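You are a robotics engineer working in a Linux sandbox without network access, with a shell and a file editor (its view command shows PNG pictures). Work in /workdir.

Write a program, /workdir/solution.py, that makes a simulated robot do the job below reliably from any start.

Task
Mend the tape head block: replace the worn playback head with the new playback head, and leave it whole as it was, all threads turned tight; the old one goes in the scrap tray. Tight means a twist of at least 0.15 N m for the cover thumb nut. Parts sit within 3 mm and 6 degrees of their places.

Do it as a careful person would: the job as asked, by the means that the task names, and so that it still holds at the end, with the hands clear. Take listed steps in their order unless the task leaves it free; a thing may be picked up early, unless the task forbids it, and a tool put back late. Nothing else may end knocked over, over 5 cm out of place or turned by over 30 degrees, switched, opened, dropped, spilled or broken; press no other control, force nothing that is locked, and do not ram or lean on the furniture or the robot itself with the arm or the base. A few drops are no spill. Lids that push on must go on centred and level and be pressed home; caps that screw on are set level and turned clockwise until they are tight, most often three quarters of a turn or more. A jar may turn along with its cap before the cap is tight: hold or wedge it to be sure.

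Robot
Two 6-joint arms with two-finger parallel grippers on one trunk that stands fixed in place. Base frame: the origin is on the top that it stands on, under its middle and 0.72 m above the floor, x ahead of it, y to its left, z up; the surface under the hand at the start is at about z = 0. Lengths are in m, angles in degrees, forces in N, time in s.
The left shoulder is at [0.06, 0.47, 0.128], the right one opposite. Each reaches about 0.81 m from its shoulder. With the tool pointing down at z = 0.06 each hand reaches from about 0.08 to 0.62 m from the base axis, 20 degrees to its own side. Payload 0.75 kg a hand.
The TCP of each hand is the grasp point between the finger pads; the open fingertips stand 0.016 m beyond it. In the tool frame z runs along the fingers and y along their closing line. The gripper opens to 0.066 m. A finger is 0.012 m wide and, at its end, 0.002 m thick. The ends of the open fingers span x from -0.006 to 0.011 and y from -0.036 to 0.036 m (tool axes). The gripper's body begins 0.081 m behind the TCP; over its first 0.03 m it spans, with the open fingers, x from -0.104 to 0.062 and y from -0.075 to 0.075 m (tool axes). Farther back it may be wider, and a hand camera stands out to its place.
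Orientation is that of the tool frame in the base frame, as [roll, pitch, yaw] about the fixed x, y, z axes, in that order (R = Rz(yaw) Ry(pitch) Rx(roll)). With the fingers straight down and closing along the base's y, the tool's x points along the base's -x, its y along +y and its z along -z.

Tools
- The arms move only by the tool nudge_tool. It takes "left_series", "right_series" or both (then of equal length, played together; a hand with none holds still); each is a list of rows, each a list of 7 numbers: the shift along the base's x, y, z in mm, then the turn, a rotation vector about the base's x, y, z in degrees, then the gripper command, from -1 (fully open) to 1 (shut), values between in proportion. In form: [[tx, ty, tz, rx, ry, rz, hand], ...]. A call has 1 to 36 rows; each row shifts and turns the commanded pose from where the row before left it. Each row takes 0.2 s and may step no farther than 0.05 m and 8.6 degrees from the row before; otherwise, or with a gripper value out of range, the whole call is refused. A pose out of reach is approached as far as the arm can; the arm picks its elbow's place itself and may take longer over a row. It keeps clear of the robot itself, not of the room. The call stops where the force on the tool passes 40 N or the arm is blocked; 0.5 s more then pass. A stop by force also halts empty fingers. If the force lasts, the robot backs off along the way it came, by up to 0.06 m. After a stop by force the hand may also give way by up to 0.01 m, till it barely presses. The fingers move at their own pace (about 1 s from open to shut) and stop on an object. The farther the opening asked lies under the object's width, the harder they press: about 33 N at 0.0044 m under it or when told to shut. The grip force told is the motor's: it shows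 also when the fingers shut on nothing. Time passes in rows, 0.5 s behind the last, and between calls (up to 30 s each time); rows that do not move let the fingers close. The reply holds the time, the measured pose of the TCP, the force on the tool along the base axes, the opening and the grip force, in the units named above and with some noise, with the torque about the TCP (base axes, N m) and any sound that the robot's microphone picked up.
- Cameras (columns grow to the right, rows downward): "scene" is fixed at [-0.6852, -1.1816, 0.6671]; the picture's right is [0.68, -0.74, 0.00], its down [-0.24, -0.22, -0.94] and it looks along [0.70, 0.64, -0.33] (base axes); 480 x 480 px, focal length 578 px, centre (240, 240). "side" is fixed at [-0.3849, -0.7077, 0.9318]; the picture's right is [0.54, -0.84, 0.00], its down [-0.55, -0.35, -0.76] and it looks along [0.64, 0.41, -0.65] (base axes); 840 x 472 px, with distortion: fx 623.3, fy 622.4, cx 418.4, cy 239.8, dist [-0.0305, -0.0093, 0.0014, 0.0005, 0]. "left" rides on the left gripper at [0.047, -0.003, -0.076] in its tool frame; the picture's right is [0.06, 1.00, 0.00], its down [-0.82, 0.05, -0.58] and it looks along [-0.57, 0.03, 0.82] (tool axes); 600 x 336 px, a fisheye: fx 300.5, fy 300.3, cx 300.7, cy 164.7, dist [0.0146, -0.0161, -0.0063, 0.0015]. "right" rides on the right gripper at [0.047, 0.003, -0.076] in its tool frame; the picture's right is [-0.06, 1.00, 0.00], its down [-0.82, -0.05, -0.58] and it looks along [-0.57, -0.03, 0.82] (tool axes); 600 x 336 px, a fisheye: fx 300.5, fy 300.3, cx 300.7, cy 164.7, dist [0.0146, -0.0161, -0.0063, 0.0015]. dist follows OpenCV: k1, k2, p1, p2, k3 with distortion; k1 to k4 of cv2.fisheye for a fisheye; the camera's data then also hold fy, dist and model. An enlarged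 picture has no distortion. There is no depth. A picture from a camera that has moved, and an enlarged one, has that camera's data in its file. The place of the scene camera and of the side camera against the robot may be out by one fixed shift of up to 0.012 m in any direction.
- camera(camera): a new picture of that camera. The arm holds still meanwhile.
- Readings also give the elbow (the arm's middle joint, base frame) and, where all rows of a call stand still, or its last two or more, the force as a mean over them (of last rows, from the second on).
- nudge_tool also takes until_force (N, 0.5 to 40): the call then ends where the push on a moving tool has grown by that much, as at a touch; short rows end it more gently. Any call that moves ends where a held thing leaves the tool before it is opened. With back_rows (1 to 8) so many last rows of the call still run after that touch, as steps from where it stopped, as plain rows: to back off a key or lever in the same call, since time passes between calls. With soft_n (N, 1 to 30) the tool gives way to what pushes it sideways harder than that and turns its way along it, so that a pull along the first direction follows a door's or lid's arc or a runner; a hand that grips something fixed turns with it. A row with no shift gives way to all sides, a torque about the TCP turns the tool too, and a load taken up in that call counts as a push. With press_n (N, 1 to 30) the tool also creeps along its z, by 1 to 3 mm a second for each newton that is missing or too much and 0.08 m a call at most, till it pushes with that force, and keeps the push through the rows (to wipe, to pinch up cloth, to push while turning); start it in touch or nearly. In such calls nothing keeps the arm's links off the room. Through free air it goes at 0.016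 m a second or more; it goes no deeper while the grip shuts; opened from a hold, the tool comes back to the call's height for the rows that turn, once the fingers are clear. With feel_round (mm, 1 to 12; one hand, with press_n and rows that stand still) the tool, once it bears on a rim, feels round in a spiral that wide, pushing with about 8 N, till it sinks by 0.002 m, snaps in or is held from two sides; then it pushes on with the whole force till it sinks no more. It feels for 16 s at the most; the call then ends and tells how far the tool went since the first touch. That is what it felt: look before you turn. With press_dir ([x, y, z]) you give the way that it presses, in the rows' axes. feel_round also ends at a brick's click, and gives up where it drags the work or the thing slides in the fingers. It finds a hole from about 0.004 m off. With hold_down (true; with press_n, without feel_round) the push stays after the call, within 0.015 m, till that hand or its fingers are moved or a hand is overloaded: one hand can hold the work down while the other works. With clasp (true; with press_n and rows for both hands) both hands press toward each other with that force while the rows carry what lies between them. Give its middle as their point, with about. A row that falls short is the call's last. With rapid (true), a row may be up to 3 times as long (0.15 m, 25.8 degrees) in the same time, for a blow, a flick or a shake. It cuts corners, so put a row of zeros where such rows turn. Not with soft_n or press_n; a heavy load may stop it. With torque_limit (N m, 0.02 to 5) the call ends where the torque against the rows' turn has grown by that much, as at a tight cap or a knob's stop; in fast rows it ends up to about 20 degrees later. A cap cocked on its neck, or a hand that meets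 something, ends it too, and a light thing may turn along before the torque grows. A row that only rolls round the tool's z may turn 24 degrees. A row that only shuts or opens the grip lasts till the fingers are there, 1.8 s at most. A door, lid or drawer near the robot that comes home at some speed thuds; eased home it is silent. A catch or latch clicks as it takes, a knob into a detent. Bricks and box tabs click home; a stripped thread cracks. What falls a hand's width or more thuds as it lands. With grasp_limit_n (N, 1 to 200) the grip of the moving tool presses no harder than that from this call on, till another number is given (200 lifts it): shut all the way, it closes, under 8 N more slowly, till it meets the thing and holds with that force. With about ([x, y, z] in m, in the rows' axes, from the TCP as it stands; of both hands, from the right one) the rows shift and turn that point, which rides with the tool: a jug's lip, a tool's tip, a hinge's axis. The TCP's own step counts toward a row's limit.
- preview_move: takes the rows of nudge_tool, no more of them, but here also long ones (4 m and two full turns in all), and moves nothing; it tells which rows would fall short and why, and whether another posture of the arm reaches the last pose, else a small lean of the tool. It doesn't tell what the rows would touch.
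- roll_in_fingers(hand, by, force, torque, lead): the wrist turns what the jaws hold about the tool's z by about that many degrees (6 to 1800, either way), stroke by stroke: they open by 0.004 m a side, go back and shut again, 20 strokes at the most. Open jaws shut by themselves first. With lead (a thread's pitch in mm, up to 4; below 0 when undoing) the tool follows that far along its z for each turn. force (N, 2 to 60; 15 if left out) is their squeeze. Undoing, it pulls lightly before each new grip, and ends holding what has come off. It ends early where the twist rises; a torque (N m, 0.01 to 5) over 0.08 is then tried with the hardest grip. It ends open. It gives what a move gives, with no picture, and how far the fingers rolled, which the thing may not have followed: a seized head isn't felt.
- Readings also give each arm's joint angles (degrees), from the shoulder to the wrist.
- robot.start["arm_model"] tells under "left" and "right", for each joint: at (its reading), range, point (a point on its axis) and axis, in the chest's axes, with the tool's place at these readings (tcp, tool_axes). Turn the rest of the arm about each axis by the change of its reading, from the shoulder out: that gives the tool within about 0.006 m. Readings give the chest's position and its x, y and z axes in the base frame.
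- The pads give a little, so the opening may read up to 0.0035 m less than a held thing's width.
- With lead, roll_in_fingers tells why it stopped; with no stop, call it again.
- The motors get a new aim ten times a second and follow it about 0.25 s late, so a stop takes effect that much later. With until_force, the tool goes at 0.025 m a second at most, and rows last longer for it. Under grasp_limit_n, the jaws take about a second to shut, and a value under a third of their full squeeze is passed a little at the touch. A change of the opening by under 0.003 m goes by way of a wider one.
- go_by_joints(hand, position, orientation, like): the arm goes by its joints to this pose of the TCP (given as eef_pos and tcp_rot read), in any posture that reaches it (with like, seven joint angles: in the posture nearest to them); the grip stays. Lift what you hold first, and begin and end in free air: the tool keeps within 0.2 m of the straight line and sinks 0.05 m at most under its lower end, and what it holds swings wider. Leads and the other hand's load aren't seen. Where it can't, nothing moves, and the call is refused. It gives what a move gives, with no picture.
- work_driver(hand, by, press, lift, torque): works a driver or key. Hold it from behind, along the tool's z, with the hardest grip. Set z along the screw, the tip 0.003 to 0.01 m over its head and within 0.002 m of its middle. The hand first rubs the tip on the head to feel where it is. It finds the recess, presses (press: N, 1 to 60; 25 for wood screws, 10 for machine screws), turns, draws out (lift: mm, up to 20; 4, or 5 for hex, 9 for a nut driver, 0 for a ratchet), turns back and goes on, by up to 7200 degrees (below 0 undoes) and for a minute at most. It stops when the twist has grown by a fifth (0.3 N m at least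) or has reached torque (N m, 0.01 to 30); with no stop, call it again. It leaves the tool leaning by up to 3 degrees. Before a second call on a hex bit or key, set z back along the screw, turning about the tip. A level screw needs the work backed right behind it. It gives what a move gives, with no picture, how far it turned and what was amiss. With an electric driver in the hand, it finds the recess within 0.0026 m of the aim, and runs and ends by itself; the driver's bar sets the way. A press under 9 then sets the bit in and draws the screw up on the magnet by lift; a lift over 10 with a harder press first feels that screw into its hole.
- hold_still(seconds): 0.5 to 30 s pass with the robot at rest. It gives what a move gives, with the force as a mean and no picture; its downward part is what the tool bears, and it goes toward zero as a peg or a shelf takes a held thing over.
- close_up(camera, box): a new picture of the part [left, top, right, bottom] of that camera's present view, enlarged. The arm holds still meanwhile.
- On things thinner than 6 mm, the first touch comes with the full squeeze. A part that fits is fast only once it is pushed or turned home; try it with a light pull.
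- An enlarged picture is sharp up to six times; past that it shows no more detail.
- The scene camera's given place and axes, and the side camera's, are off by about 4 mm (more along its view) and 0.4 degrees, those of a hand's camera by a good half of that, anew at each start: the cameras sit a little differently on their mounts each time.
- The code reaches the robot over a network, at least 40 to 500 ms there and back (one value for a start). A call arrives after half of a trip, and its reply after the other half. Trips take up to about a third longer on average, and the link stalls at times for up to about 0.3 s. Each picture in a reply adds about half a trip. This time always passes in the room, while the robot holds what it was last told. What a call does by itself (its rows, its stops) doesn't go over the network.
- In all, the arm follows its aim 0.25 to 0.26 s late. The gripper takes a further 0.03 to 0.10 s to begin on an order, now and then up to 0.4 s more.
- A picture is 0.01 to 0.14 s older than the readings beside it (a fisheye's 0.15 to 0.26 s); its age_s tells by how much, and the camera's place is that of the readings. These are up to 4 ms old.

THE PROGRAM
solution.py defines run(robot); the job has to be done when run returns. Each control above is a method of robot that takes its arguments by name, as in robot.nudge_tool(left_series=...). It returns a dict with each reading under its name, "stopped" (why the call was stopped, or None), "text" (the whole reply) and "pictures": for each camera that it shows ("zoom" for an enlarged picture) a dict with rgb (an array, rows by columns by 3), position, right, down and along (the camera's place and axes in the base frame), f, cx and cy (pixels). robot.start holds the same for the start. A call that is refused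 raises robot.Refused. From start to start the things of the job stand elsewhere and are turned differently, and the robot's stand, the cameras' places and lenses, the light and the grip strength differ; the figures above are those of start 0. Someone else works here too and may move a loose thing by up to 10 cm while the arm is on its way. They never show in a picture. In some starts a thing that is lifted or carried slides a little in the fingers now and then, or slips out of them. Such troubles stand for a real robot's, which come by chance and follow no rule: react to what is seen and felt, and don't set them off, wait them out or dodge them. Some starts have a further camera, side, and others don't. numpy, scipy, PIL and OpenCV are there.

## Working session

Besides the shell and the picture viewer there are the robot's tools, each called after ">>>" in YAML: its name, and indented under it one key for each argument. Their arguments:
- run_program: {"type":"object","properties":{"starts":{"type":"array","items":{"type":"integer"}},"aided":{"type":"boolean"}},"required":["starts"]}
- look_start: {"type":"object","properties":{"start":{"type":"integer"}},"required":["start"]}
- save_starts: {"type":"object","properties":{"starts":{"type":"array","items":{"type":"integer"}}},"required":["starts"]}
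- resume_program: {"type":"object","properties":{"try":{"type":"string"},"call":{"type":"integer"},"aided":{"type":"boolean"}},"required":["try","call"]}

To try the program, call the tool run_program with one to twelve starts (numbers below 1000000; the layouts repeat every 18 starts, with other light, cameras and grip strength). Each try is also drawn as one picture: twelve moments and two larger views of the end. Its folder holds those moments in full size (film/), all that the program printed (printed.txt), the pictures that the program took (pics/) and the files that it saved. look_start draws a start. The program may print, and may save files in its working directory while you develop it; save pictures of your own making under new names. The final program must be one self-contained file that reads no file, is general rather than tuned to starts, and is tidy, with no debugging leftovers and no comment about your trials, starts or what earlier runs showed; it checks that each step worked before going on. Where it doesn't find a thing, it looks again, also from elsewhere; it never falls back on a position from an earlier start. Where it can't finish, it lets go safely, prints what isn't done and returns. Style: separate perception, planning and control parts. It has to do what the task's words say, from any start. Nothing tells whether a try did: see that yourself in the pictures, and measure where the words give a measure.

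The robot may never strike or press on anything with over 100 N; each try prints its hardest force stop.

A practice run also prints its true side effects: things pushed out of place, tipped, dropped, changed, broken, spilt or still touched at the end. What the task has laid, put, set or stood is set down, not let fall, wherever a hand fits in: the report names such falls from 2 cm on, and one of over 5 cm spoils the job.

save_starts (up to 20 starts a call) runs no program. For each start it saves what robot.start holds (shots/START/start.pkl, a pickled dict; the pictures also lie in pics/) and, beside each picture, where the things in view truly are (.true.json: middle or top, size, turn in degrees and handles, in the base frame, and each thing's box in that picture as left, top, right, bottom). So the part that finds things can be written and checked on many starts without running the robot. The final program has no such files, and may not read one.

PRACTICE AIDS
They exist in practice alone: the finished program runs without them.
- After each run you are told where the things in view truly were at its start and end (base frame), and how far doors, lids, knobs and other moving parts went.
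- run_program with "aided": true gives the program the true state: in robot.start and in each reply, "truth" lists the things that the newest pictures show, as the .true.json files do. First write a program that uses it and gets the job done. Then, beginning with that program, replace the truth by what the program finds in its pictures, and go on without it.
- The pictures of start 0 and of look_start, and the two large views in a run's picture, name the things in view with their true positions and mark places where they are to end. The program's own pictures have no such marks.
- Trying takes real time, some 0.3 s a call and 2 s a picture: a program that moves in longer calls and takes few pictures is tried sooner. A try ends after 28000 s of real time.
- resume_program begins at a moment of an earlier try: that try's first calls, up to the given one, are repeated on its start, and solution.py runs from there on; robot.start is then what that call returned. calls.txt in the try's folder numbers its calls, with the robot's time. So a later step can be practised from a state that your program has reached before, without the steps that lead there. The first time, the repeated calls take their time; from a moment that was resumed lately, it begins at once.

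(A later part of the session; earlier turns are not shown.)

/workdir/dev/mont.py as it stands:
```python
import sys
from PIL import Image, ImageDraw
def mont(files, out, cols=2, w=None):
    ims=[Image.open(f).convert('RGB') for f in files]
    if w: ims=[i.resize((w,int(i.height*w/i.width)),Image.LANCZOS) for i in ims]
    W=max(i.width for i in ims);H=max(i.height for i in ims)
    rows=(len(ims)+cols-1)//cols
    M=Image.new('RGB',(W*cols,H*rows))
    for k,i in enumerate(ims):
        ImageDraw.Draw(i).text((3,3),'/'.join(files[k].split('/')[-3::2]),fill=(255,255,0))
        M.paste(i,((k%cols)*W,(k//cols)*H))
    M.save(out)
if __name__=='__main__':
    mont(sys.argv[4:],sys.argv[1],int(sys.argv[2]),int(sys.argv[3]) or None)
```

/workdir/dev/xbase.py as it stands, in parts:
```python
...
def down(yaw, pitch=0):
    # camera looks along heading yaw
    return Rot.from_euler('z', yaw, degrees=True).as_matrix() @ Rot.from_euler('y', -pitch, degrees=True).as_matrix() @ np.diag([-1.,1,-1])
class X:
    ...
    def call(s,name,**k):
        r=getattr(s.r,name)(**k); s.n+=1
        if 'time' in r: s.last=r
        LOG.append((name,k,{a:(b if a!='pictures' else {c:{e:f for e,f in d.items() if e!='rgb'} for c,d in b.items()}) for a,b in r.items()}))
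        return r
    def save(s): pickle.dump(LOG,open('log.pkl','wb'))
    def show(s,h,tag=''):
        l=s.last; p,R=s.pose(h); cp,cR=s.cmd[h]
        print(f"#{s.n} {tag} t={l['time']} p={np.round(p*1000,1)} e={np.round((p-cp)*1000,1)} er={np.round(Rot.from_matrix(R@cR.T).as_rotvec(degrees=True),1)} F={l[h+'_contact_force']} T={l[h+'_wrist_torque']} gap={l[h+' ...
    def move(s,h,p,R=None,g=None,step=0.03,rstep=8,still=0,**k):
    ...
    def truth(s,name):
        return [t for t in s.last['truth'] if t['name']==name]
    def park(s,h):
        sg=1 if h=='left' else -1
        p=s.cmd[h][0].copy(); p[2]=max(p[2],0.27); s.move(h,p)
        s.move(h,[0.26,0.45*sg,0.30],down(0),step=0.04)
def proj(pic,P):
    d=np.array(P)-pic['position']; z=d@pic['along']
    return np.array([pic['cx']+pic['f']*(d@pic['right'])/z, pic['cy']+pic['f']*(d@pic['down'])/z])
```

```bash
cd /workdir; f=""; for s in 3 9 11 16 4; do f="$f $(ls runs/004_start$s/pics/*_zoom.png)"; done; python3 - $f <<'EOF'
import sys
from PIL import Image
fs=sys.argv[1:]
M=Image.new('RGB',(6*300,5*300))
for k,f in enumerate(fs):
    i=Image.open(f).convert('RGB'); w,h=i.size; m=min(w,h)
    i=i.crop(((w-m)//2,(h-m)//2,(w+m)//2,(h+m)//2)).resize((300,300),Image.LANCZOS)
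    M.paste(i,((k%6)*300,(k//6)*300))
M.save('dev/m.png')
EOF
```

```text
(no output)
```

View /workdir/dev/m.png

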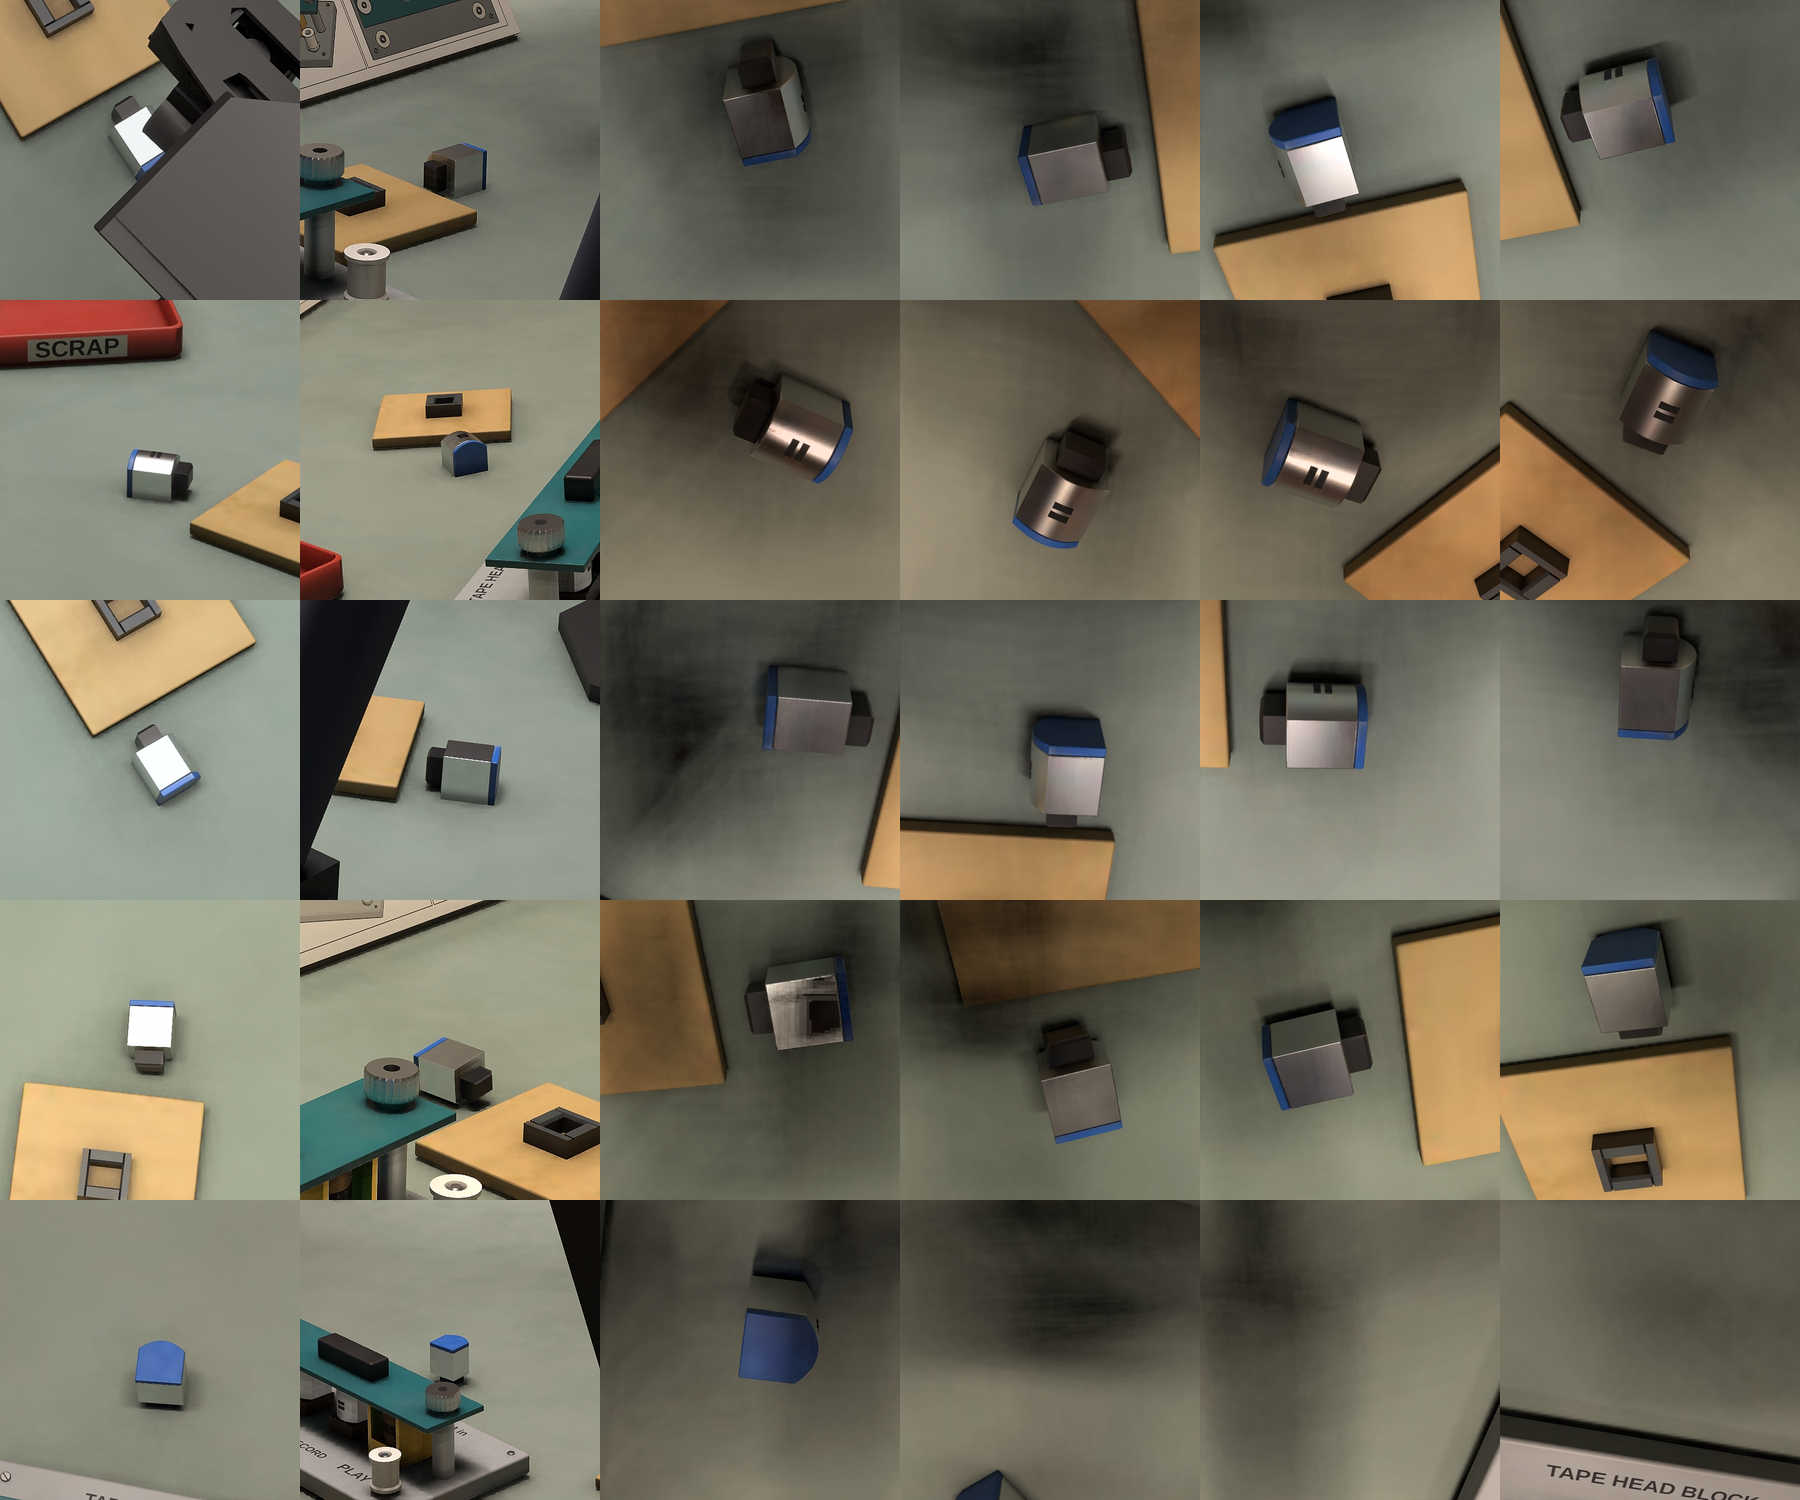

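```bash
cd /workdir; python3 dev/mont.py dev/m.png 2 0 runs/004_start4/pics/0[12]?_right.png
```

```text
(no output)
```

View /workdir/dev/m.png

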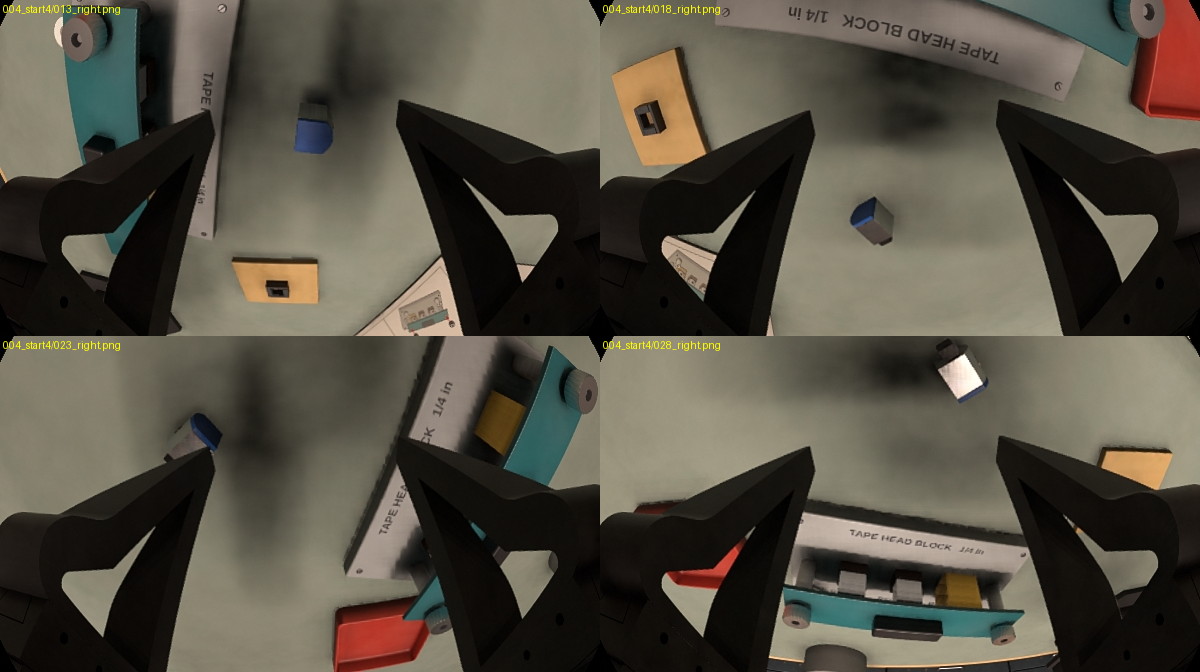

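```bash
cd /workdir; cat dev/xbase.py > solution.py; cat >> solution.py <<'EOF'
def run(robot):
    x=X(robot)
    pl=x.truth('head block plate')[0]; pc=np.array(pl['centre']); yaw=pl['yaw']
    h='right'
    x.park('left'); x.park('right')
    for cam in ('side','scene'):
        u=proj(robot.start['pictures'][cam],pc)
        x.call('close_up',camera=cam,box=[int(u[0]-80),int(u[1]-60),int(u[0]+80),int(u[1]+60)])
    sh=np.array([0.06,0.47 if h=='left' else -0.47]); rad=np.degrees(np.arctan2(*(pc[:2]-sh)[::-1]))
    x.move(h,[pc[0],pc[1],0.2],down(rad))
    for a in (-150,-105,-60,-15,30,75,120,165):
        d=np.array([np.cos(np.radians(rad+a)),np.sin(np.radians(rad+a)),0])
        for z,back in ((0.19,0.10),(0.125,0.06)):
            x.move(h,np.array([pc[0],pc[1],z])-back*d,down(rad+a),still=4); 
            x.call('camera',camera=h)
            x.call('close_up',camera=h,box=[132,0,468,300]); x.show(h)
    x.save()
EOF
```

```text
(no output)
```

>>> run_program:
  starts: [4,8]
  aided: true

```text
start 4: the program ran to its end; ended at 66 s after 55 calls; force stops 0; side effects: none; picture: runs/005_start4/film.png
truly, at the start (base frame, m): head block plate middle [0.248, -0.1, 0.037], turned -102.0 degrees; tape guide middle [0.224, -0.013, 0.032], turned -102.0 degrees; tape guide middle [0.191, -0.17, 0.032], turned -102.0 degrees; hum shield middle [0.238, -0.147, 0.037], turned -102.0 degrees; head cover middle [0.248, -0.1, 0.067], turned -102.0 degrees; erase head middle [0.258, -0.053, 0.035], turned -102.0 degrees; record head middle [0.248, -0.1, 0.035], turned -102.0 degrees; playback head middle [0.371, -0.088, 0.016], turned 86.0 degrees; cover thumb nut middle [0.266, -0.013, 0.069], turned -102.0 degrees; cover thumb nut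 middle [0.23, -0.186, 0.069], turned -102.0 degrees; worn playback head middle [0.238, -0.147, 0.035], turned -102.0 degrees; scrap top [0.266, 0.114, 0.004], turned -85.0 degrees; scrap tray middle [0.266, 0.114, 0.011], turned -85.0 degrees; head block leaflet middle [0.559, -0.466, 0.133], turned -104.0 degrees; spare head board middle [0.344, -0.298, 0.009], turned -85.0 degrees
truly, at the end (base frame, m): head block plate middle [0.248, -0.1, 0.037], turned -102.0 degrees; tape guide middle [0.224, -0.013, 0.032], turned -102.0 degrees; tape guide middle [0.191, -0.17, 0.032], turned -102.0 degrees; hum shield middle [0.238, -0.147, 0.037], turned -102.0 degrees; head cover middle [0.248, -0.1, 0.067], turned -102.0 degrees; erase head middle [0.258, -0.053, 0.035], turned -102.0 degrees; record head middle [0.248, -0.1, 0.035], turned -102.0 degrees; playback head middle [0.371, -0.088, 0.016], turned 86.0 degrees; cover thumb nut middle [0.266, -0.013, 0.069], turned -102.0 degrees; cover thumb nut middle [0.23, -0.186, 0.069], turned -102.0 degrees; worn playback head middle [0.238, -0.147, 0.035], turned -102.0 degrees; scrap top [0.266, 0.114, 0.004], turned -85.0 degrees; scrap tray middle [0.266, 0.114, 0.011], turned -85.0 degrees; spare head board middle [0.344, -0.298, 0.009], turned -85.0 degrees
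76.0, 21.2, 0.0, 71.3, -1.0, 90.6, 118.3] stop=None
#19  t=26.1 p=[200.  -60.1 112.8] e=[ -3.4  -0.2 -12.2] er=[-2.7 -0.1  0.1] F=[2.7, 9.8, 0.0] T=[-0.15, 0.06, 0.02] gap=0.066 gf=0.0 q=[71.6, 18.8, 0.0, 86.8, -1.0, 76.9, 113.7] stop=None
#22  t=29.7 p=[ 148.2 -102.   182.3] e=[ 0.1  3.3 -7.7] er=[-1.3 -0.6 -0.1] F=[2.5, 8.6, 1.5] T=[0.15, -0.03, -0.02] gap=0.066 gf=0.1 q=[76.9, 4.9, 0.0, 92.8, -0.8, 83.5, 74.0] stop=None
#25  t=32.7 p=[ 185.4 -102.7  130.6] e=[-2.7  0.5  5.6] er=[ 0.3 -1.   0.2] F=[0.1, 1.0, 3.8] T=[-0.16, 0.03, -0.02] gap=0.066 gf=0.1 q=[71.6, 7.7, 0.0, 99.2, -0.8, 72.6, 68.4] stop=None
#28  t=36.3 p=[ 180.7 -171.   186.1] e=[-0.5  3.4 -3.9] er=[-0.8  0.2 -0.2] F=[1.9, 6.0, 0.2] T=[0.14, -0.11, -0.02] gap=0.066 gf=0.0 q=[68.1, -5.8, 0.0, 104.7, -0.2, 81.9, 20.2] stop=None
#31  t=39.2 p=[ 206.7 -144.   129.5] e=[-1.2  0.6  4.5] er=[ 0.4 -0.4 -0.2] F=[-0.2, 1.2, 2.9] T=[-0.18, 0.02, 0.01] gap=0.066 gf=0.2 q=[65.9, 2.2, 0.0, 106.5, -0.1, 70.8, 17.9] stop=None
#34  t=42.8 p=[ 251.  -199.5  180.6] e=[-2.3  0.4 -9.4] er=[-1.   1.7 -0.2] F=[0.0, 1.0, -4.5] T=[0.15, -0.04, -0.01] gap=0.066 gf=0.0 q=[54.3, -3.4, 0.0, 103.1, 0.7, 82.1, -38.7] stop=None
#37  t=45.7 p=[ 251.1 -160.5  130. ] e=[-0.1 -0.6  5. ] er=[ 0.8  0.3 -0.2] F=[0.6, -0.1, 2.5] T=[-0.17, 0.1, 0.05] gap=0.066 gf=0.2 q=[57.9, 3.4, 0.0, 104.9, 0.7, 71.3, -35.3] stop=None
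#40  t=49.3 p=[ 320.4 -168.8  188.6] e=[-2.  -2.  -1.4] er=[-0.2  1.4 -0.1] F=[-5.3, -6.1, -3.5] T=[0.14, -0.03, -0.02] gap=0.066 gf=0.0 q=[48.7, 8.5, 0.0, 86.8, 0.9, 85.8, -89.5] stop=None
#43  t=52.2 p=[ 293.3 -141.8  128.1] e=[ 0.7 -1.7  3.1] er=[ 0.2  0.9 -0.1] F=[0.8, 1.1, 2.8] T=[-0.11, 0.11, 0.0] gap=0.066 gf=0.0 q=[54.2, 11.1, 0.0, 95.0, 0.9, 74.4, -84.2] stop=None
#46  t=55.8 p=[345.7 -96.  186.2] e=[-2.2 -1.3 -3.8] er=[-1.2  1.4 -0.1] F=[-6.4, -8.3, -4.4] T=[0.11, -0.07, -0.02] gap=0.066 gf=0.1 q=[52.4, 24.1, 0.0, 64.2, 0.4, 93.4, -130.6] stop=None
#49  t=58.8 p=[307.4 -98.3 111.3] e=[ -0.5  -1.5 -13.7] er=[-2.6  2.3  0.1] F=[6.8, 8.7, 0.4] T=[-0.12, 0.06, 0.04] gap=0.066 gf=0.0 q=[56.2, 22.0, 0.0, 82.2, 0.4, 79.3, -127.1] stop=None
#52  t=62.3 p=[314.8 -26.6 187.9] e=[-0.  -1.  -2.1] er=[-1.5  0.8 -0.4] F=[-6.9, -11.8, -5.2] T=[0.17, -0.04, 0.01] gap=0.066 gf=0.0 q=[60.1, 35.1, 0.0, 45.6, 0.0, 101.0, -167.6] stop=None
#55  t=65.3 p=[287.1 -54.8 110.3] e=[ -1.    0.6 -14.7] er=[-3.   1.6 -0. ] F=[6.3, 10.2, 1.0] T=[-0.13, 0.12, 0.01] gap=0.066 gf=0.0 q=[61.3, 27.4, 0.0, 73.6, 0.0, 82.4, -166.7] stop=None

start 8: the program ran to its end; ended at 61 s after 55 calls; force stops 0; side effects: none; picture: runs/005_start8/film.png
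truly, at the start (base frame, m): head block plate middle [0.152, -0.078, 0.037], turned -89.0 degrees; tape guide middle [0.11, 0.001, 0.032], turned -89.0 degrees; tape guide middle [0.113, -0.159, 0.032], turned -89.0 degrees; hum shield middle [0.153, -0.126, 0.037], turned -89.0 degrees; head cover middle [0.152, -0.078, 0.067], turned -89.0 degrees; erase head middle [0.151, -0.03, 0.035], turned -89.0 degrees; record head middle [0.152, -0.078, 0.035], turned -89.0 degrees; playback head middle [0.277, -0.108, 0.016], turned -128.0 degrees; cover thumb nut middle [0.151, 0.01, 0.069], turned -89.0 degrees; cover thumb nut middle [0.154, -0.166, 0.069], turned -89.0 degrees; worn playback head middle [0.153, -0.126, 0.035], turned -89.0 degrees; scrap top [0.207, 0.132, 0.004], turned -104.0 degrees; scrap tray middle [0.207, 0.132, 0.011], turned -104.0 degrees; head block leaflet middle [0.485, -0.406, 0.133], turned -104.0 degrees; spare head board middle [0.169, -0.298, 0.009], turned -118.0 degrees
truly, at the end (base frame, m): head block plate middle [0.152, -0.078, 0.037], turned -89.0 degrees; tape guide middle [0.11, 0.001, 0.032], turned -89.0 degrees; tape guide middle [0.113, -0.159, 0.032], turned -89.0 degrees; hum shield middle [0.153, -0.126, 0.037], turned -89.0 degrees; head cover middle [0.152, -0.078, 0.067], turned -89.0 degrees; erase head middle [0.151, -0.03, 0.035], turned -89.0 degrees; record head middle [0.152, -0.078, 0.035], turned -89.0 degrees; playback head middle [0.277, -0.108, 0.016], turned -128.0 degrees; cover thumb nut middle [0.151, 0.01, 0.069], turned -89.0 degrees; cover thumb nut middle [0.154, -0.166, 0.069], turned -89.0 degrees; worn playback head middle [0.153, -0.126, 0.035], turned -89.0 degrees; scrap top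 [0.207, 0.132, 0.004], turned -104.0 degrees; scrap tray middle [0.207, 0.132, 0.011], turned -104.0 degrees; spare head board middle [0.169, -0.298, 0.009], turned -118.0 degrees
gf=0.1 q=[89.6, 17.9, 0.0, 76.1, -0.7, 88.7, 118.2] stop=None
#19  t=24.6 p=[ 94.9 -50.3 115.6] e=[-4.2 -0.7 -9.4] er=[-2.1 -0.6 -0. ] F=[0.2, 9.0, -0.2] T=[-0.16, 0.06, -0.03] gap=0.066 gf=0.1 q=[85.6, 16.1, 0.0, 90.2, -0.7, 75.6, 114.0] stop=None
#22  t=27.9 p=[  55.4 -105.3  183.8] e=[-0.9  1.6 -6.2] er=[-0.8 -0.7 -0.4] F=[1.4, 7.1, 0.7] T=[0.18, 0.01, -0.02] gap=0.066 gf=0.0 q=[91.0, 2.2, 0.0, 95.9, -0.6, 82.8, 74.7] stop=None
#25  t=30.6 p=[ 92.  -96.6 128.6] e=[-2.6 -1.3  3.6] er=[ 0.5 -0.6 -0.1] F=[-1.4, -0.1, 2.7] T=[-0.14, 0.03, -0.01] gap=0.066 gf=0.1 q=[85.4, 5.4, 0.0, 102.5, -0.5, 71.5, 68.8] stop=None
#28  t=34.0 p=[ 103.  -163.4  187.4] e=[-1.7  2.7 -2.6] er=[-0.4  0.2 -0.1] F=[0.2, 7.3, 1.3] T=[0.19, 0.0, -0.01] gap=0.066 gf=0.0 q=[82.0, -8.5, 0.0, 107.4, 0.1, 81.5, 20.2] stop=None
#31  t=36.6 p=[ 120.1 -131.9  130.4] e=[-3.5 -1.   5.4] er=[ 0.7 -0.  -0.1] F=[-0.7, 0.7, 2.6] T=[-0.16, 0.05, 0.0] gap=0.066 gf=0.0 q=[79.9, -0.3, 0.0, 109.4, 0.1, 70.3, 18.1] stop=None
#34  t=39.9 p=[ 178.5 -174.3  180.4] e=[-2.4 -0.6 -9.6] er=[-1.5  1.3  0.3] F=[-0.9, 0.2, -4.3] T=[0.17, -0.06, 0.01] gap=0.066 gf=0.1 q=[67.7, -5.7, 0.0, 105.7, 0.7, 81.8, -39.5] stop=None
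#37  t=42.5 p=[ 169.  -135.9  128.6] e=[-0.3 -0.5  3.6] er=[0.4 0.5 0.3] F=[0.4, 1.2, 3.2] T=[-0.13, 0.05, 0.03] gap=0.066 gf=0.0 q=[71.6, 1.5, 0.0, 107.6, 0.7, 70.8, -35.8] stop=None
#40  t=45.8 p=[ 239.  -127.7  189.9] e=[-1.1 -2.4 -0.1] er=[-0.7  1.4 -0.2] F=[-3.7, -6.4, -3.3] T=[0.18, -0.05, -0.03] gap=0.066 gf=0.1 q=[62.0, 6.3, 0.0, 89.4, 0.8, 85.6, -89.8] stop=None
#43  t=48.4 p=[ 206.  -107.8  129.4] e=[ 1.1 -1.4  4.4] er=[-0.3  1.1  0. ] F=[2.0, 1.4, 4.1] T=[-0.16, 0.04, 0.03] gap=0.066 gf=0.1 q=[67.6, 9.0, 0.0, 97.6, 0.8, 74.1, -84.4] stop=None
#46  t=51.7 p=[246.  -50.4 188.8] e=[-1.7 -1.3 -1.2] er=[-1.1  1.   0. ] F=[-2.0, -6.9, -2.6] T=[0.13, 0.0, -0.03] gap=0.066 gf=0.1 q=[65.9, 21.2, 0.0, 68.3, 0.4, 91.9, -130.9] stop=None
#49  t=54.3 p=[208.6 -62.4 112.5] e=[ -0.8  -1.7 -12.5] er=[-2.6  1.4  0. ] F=[3.3, 9.4, 0.0] T=[-0.18, 0.11, -0.02] gap=0.066 gf=0.0 q=[69.8, 19.2, 0.0, 86.2, 0.4, 77.5, -127.2] stop=None
#52  t=57.5 p=[199.3   8.2 187. ] e=[ 0.  -1.9 -3. ] er=[-1.7  0.1 -0.5] F=[-4.2, -12.6, -4.8] T=[0.19, 0.03, -0.05] gap=0.066 gf=0.0 q=[73.9, 30.9, 0.0, 53.0, -0.3, 97.7, -167.5] stop=None
#55  t=60.2 p=[180.2 -26.9 109.5] e=[ -0.2  -1.8 -15.5] er=[-3.3  0.5 -0.1] F=[3.4, 9.7, 0.5] T=[-0.12, 0.08, 0.02] gap=0.066 gf=0.1 q=[75.0, 24.4, 0.0, 78.7, -0.3, 80.1, -166.7] stop=None
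```

```bash
cd /workdir; f=($(ls runs/005_start8/pics/*_zoom.png)); python3 dev/mont.py dev/m.png 3 600 ${f[3]} ${f[5]} ${f[7]} ${f[11]} ${f[15]} ${f[17]}
```

```text
(no output)
```

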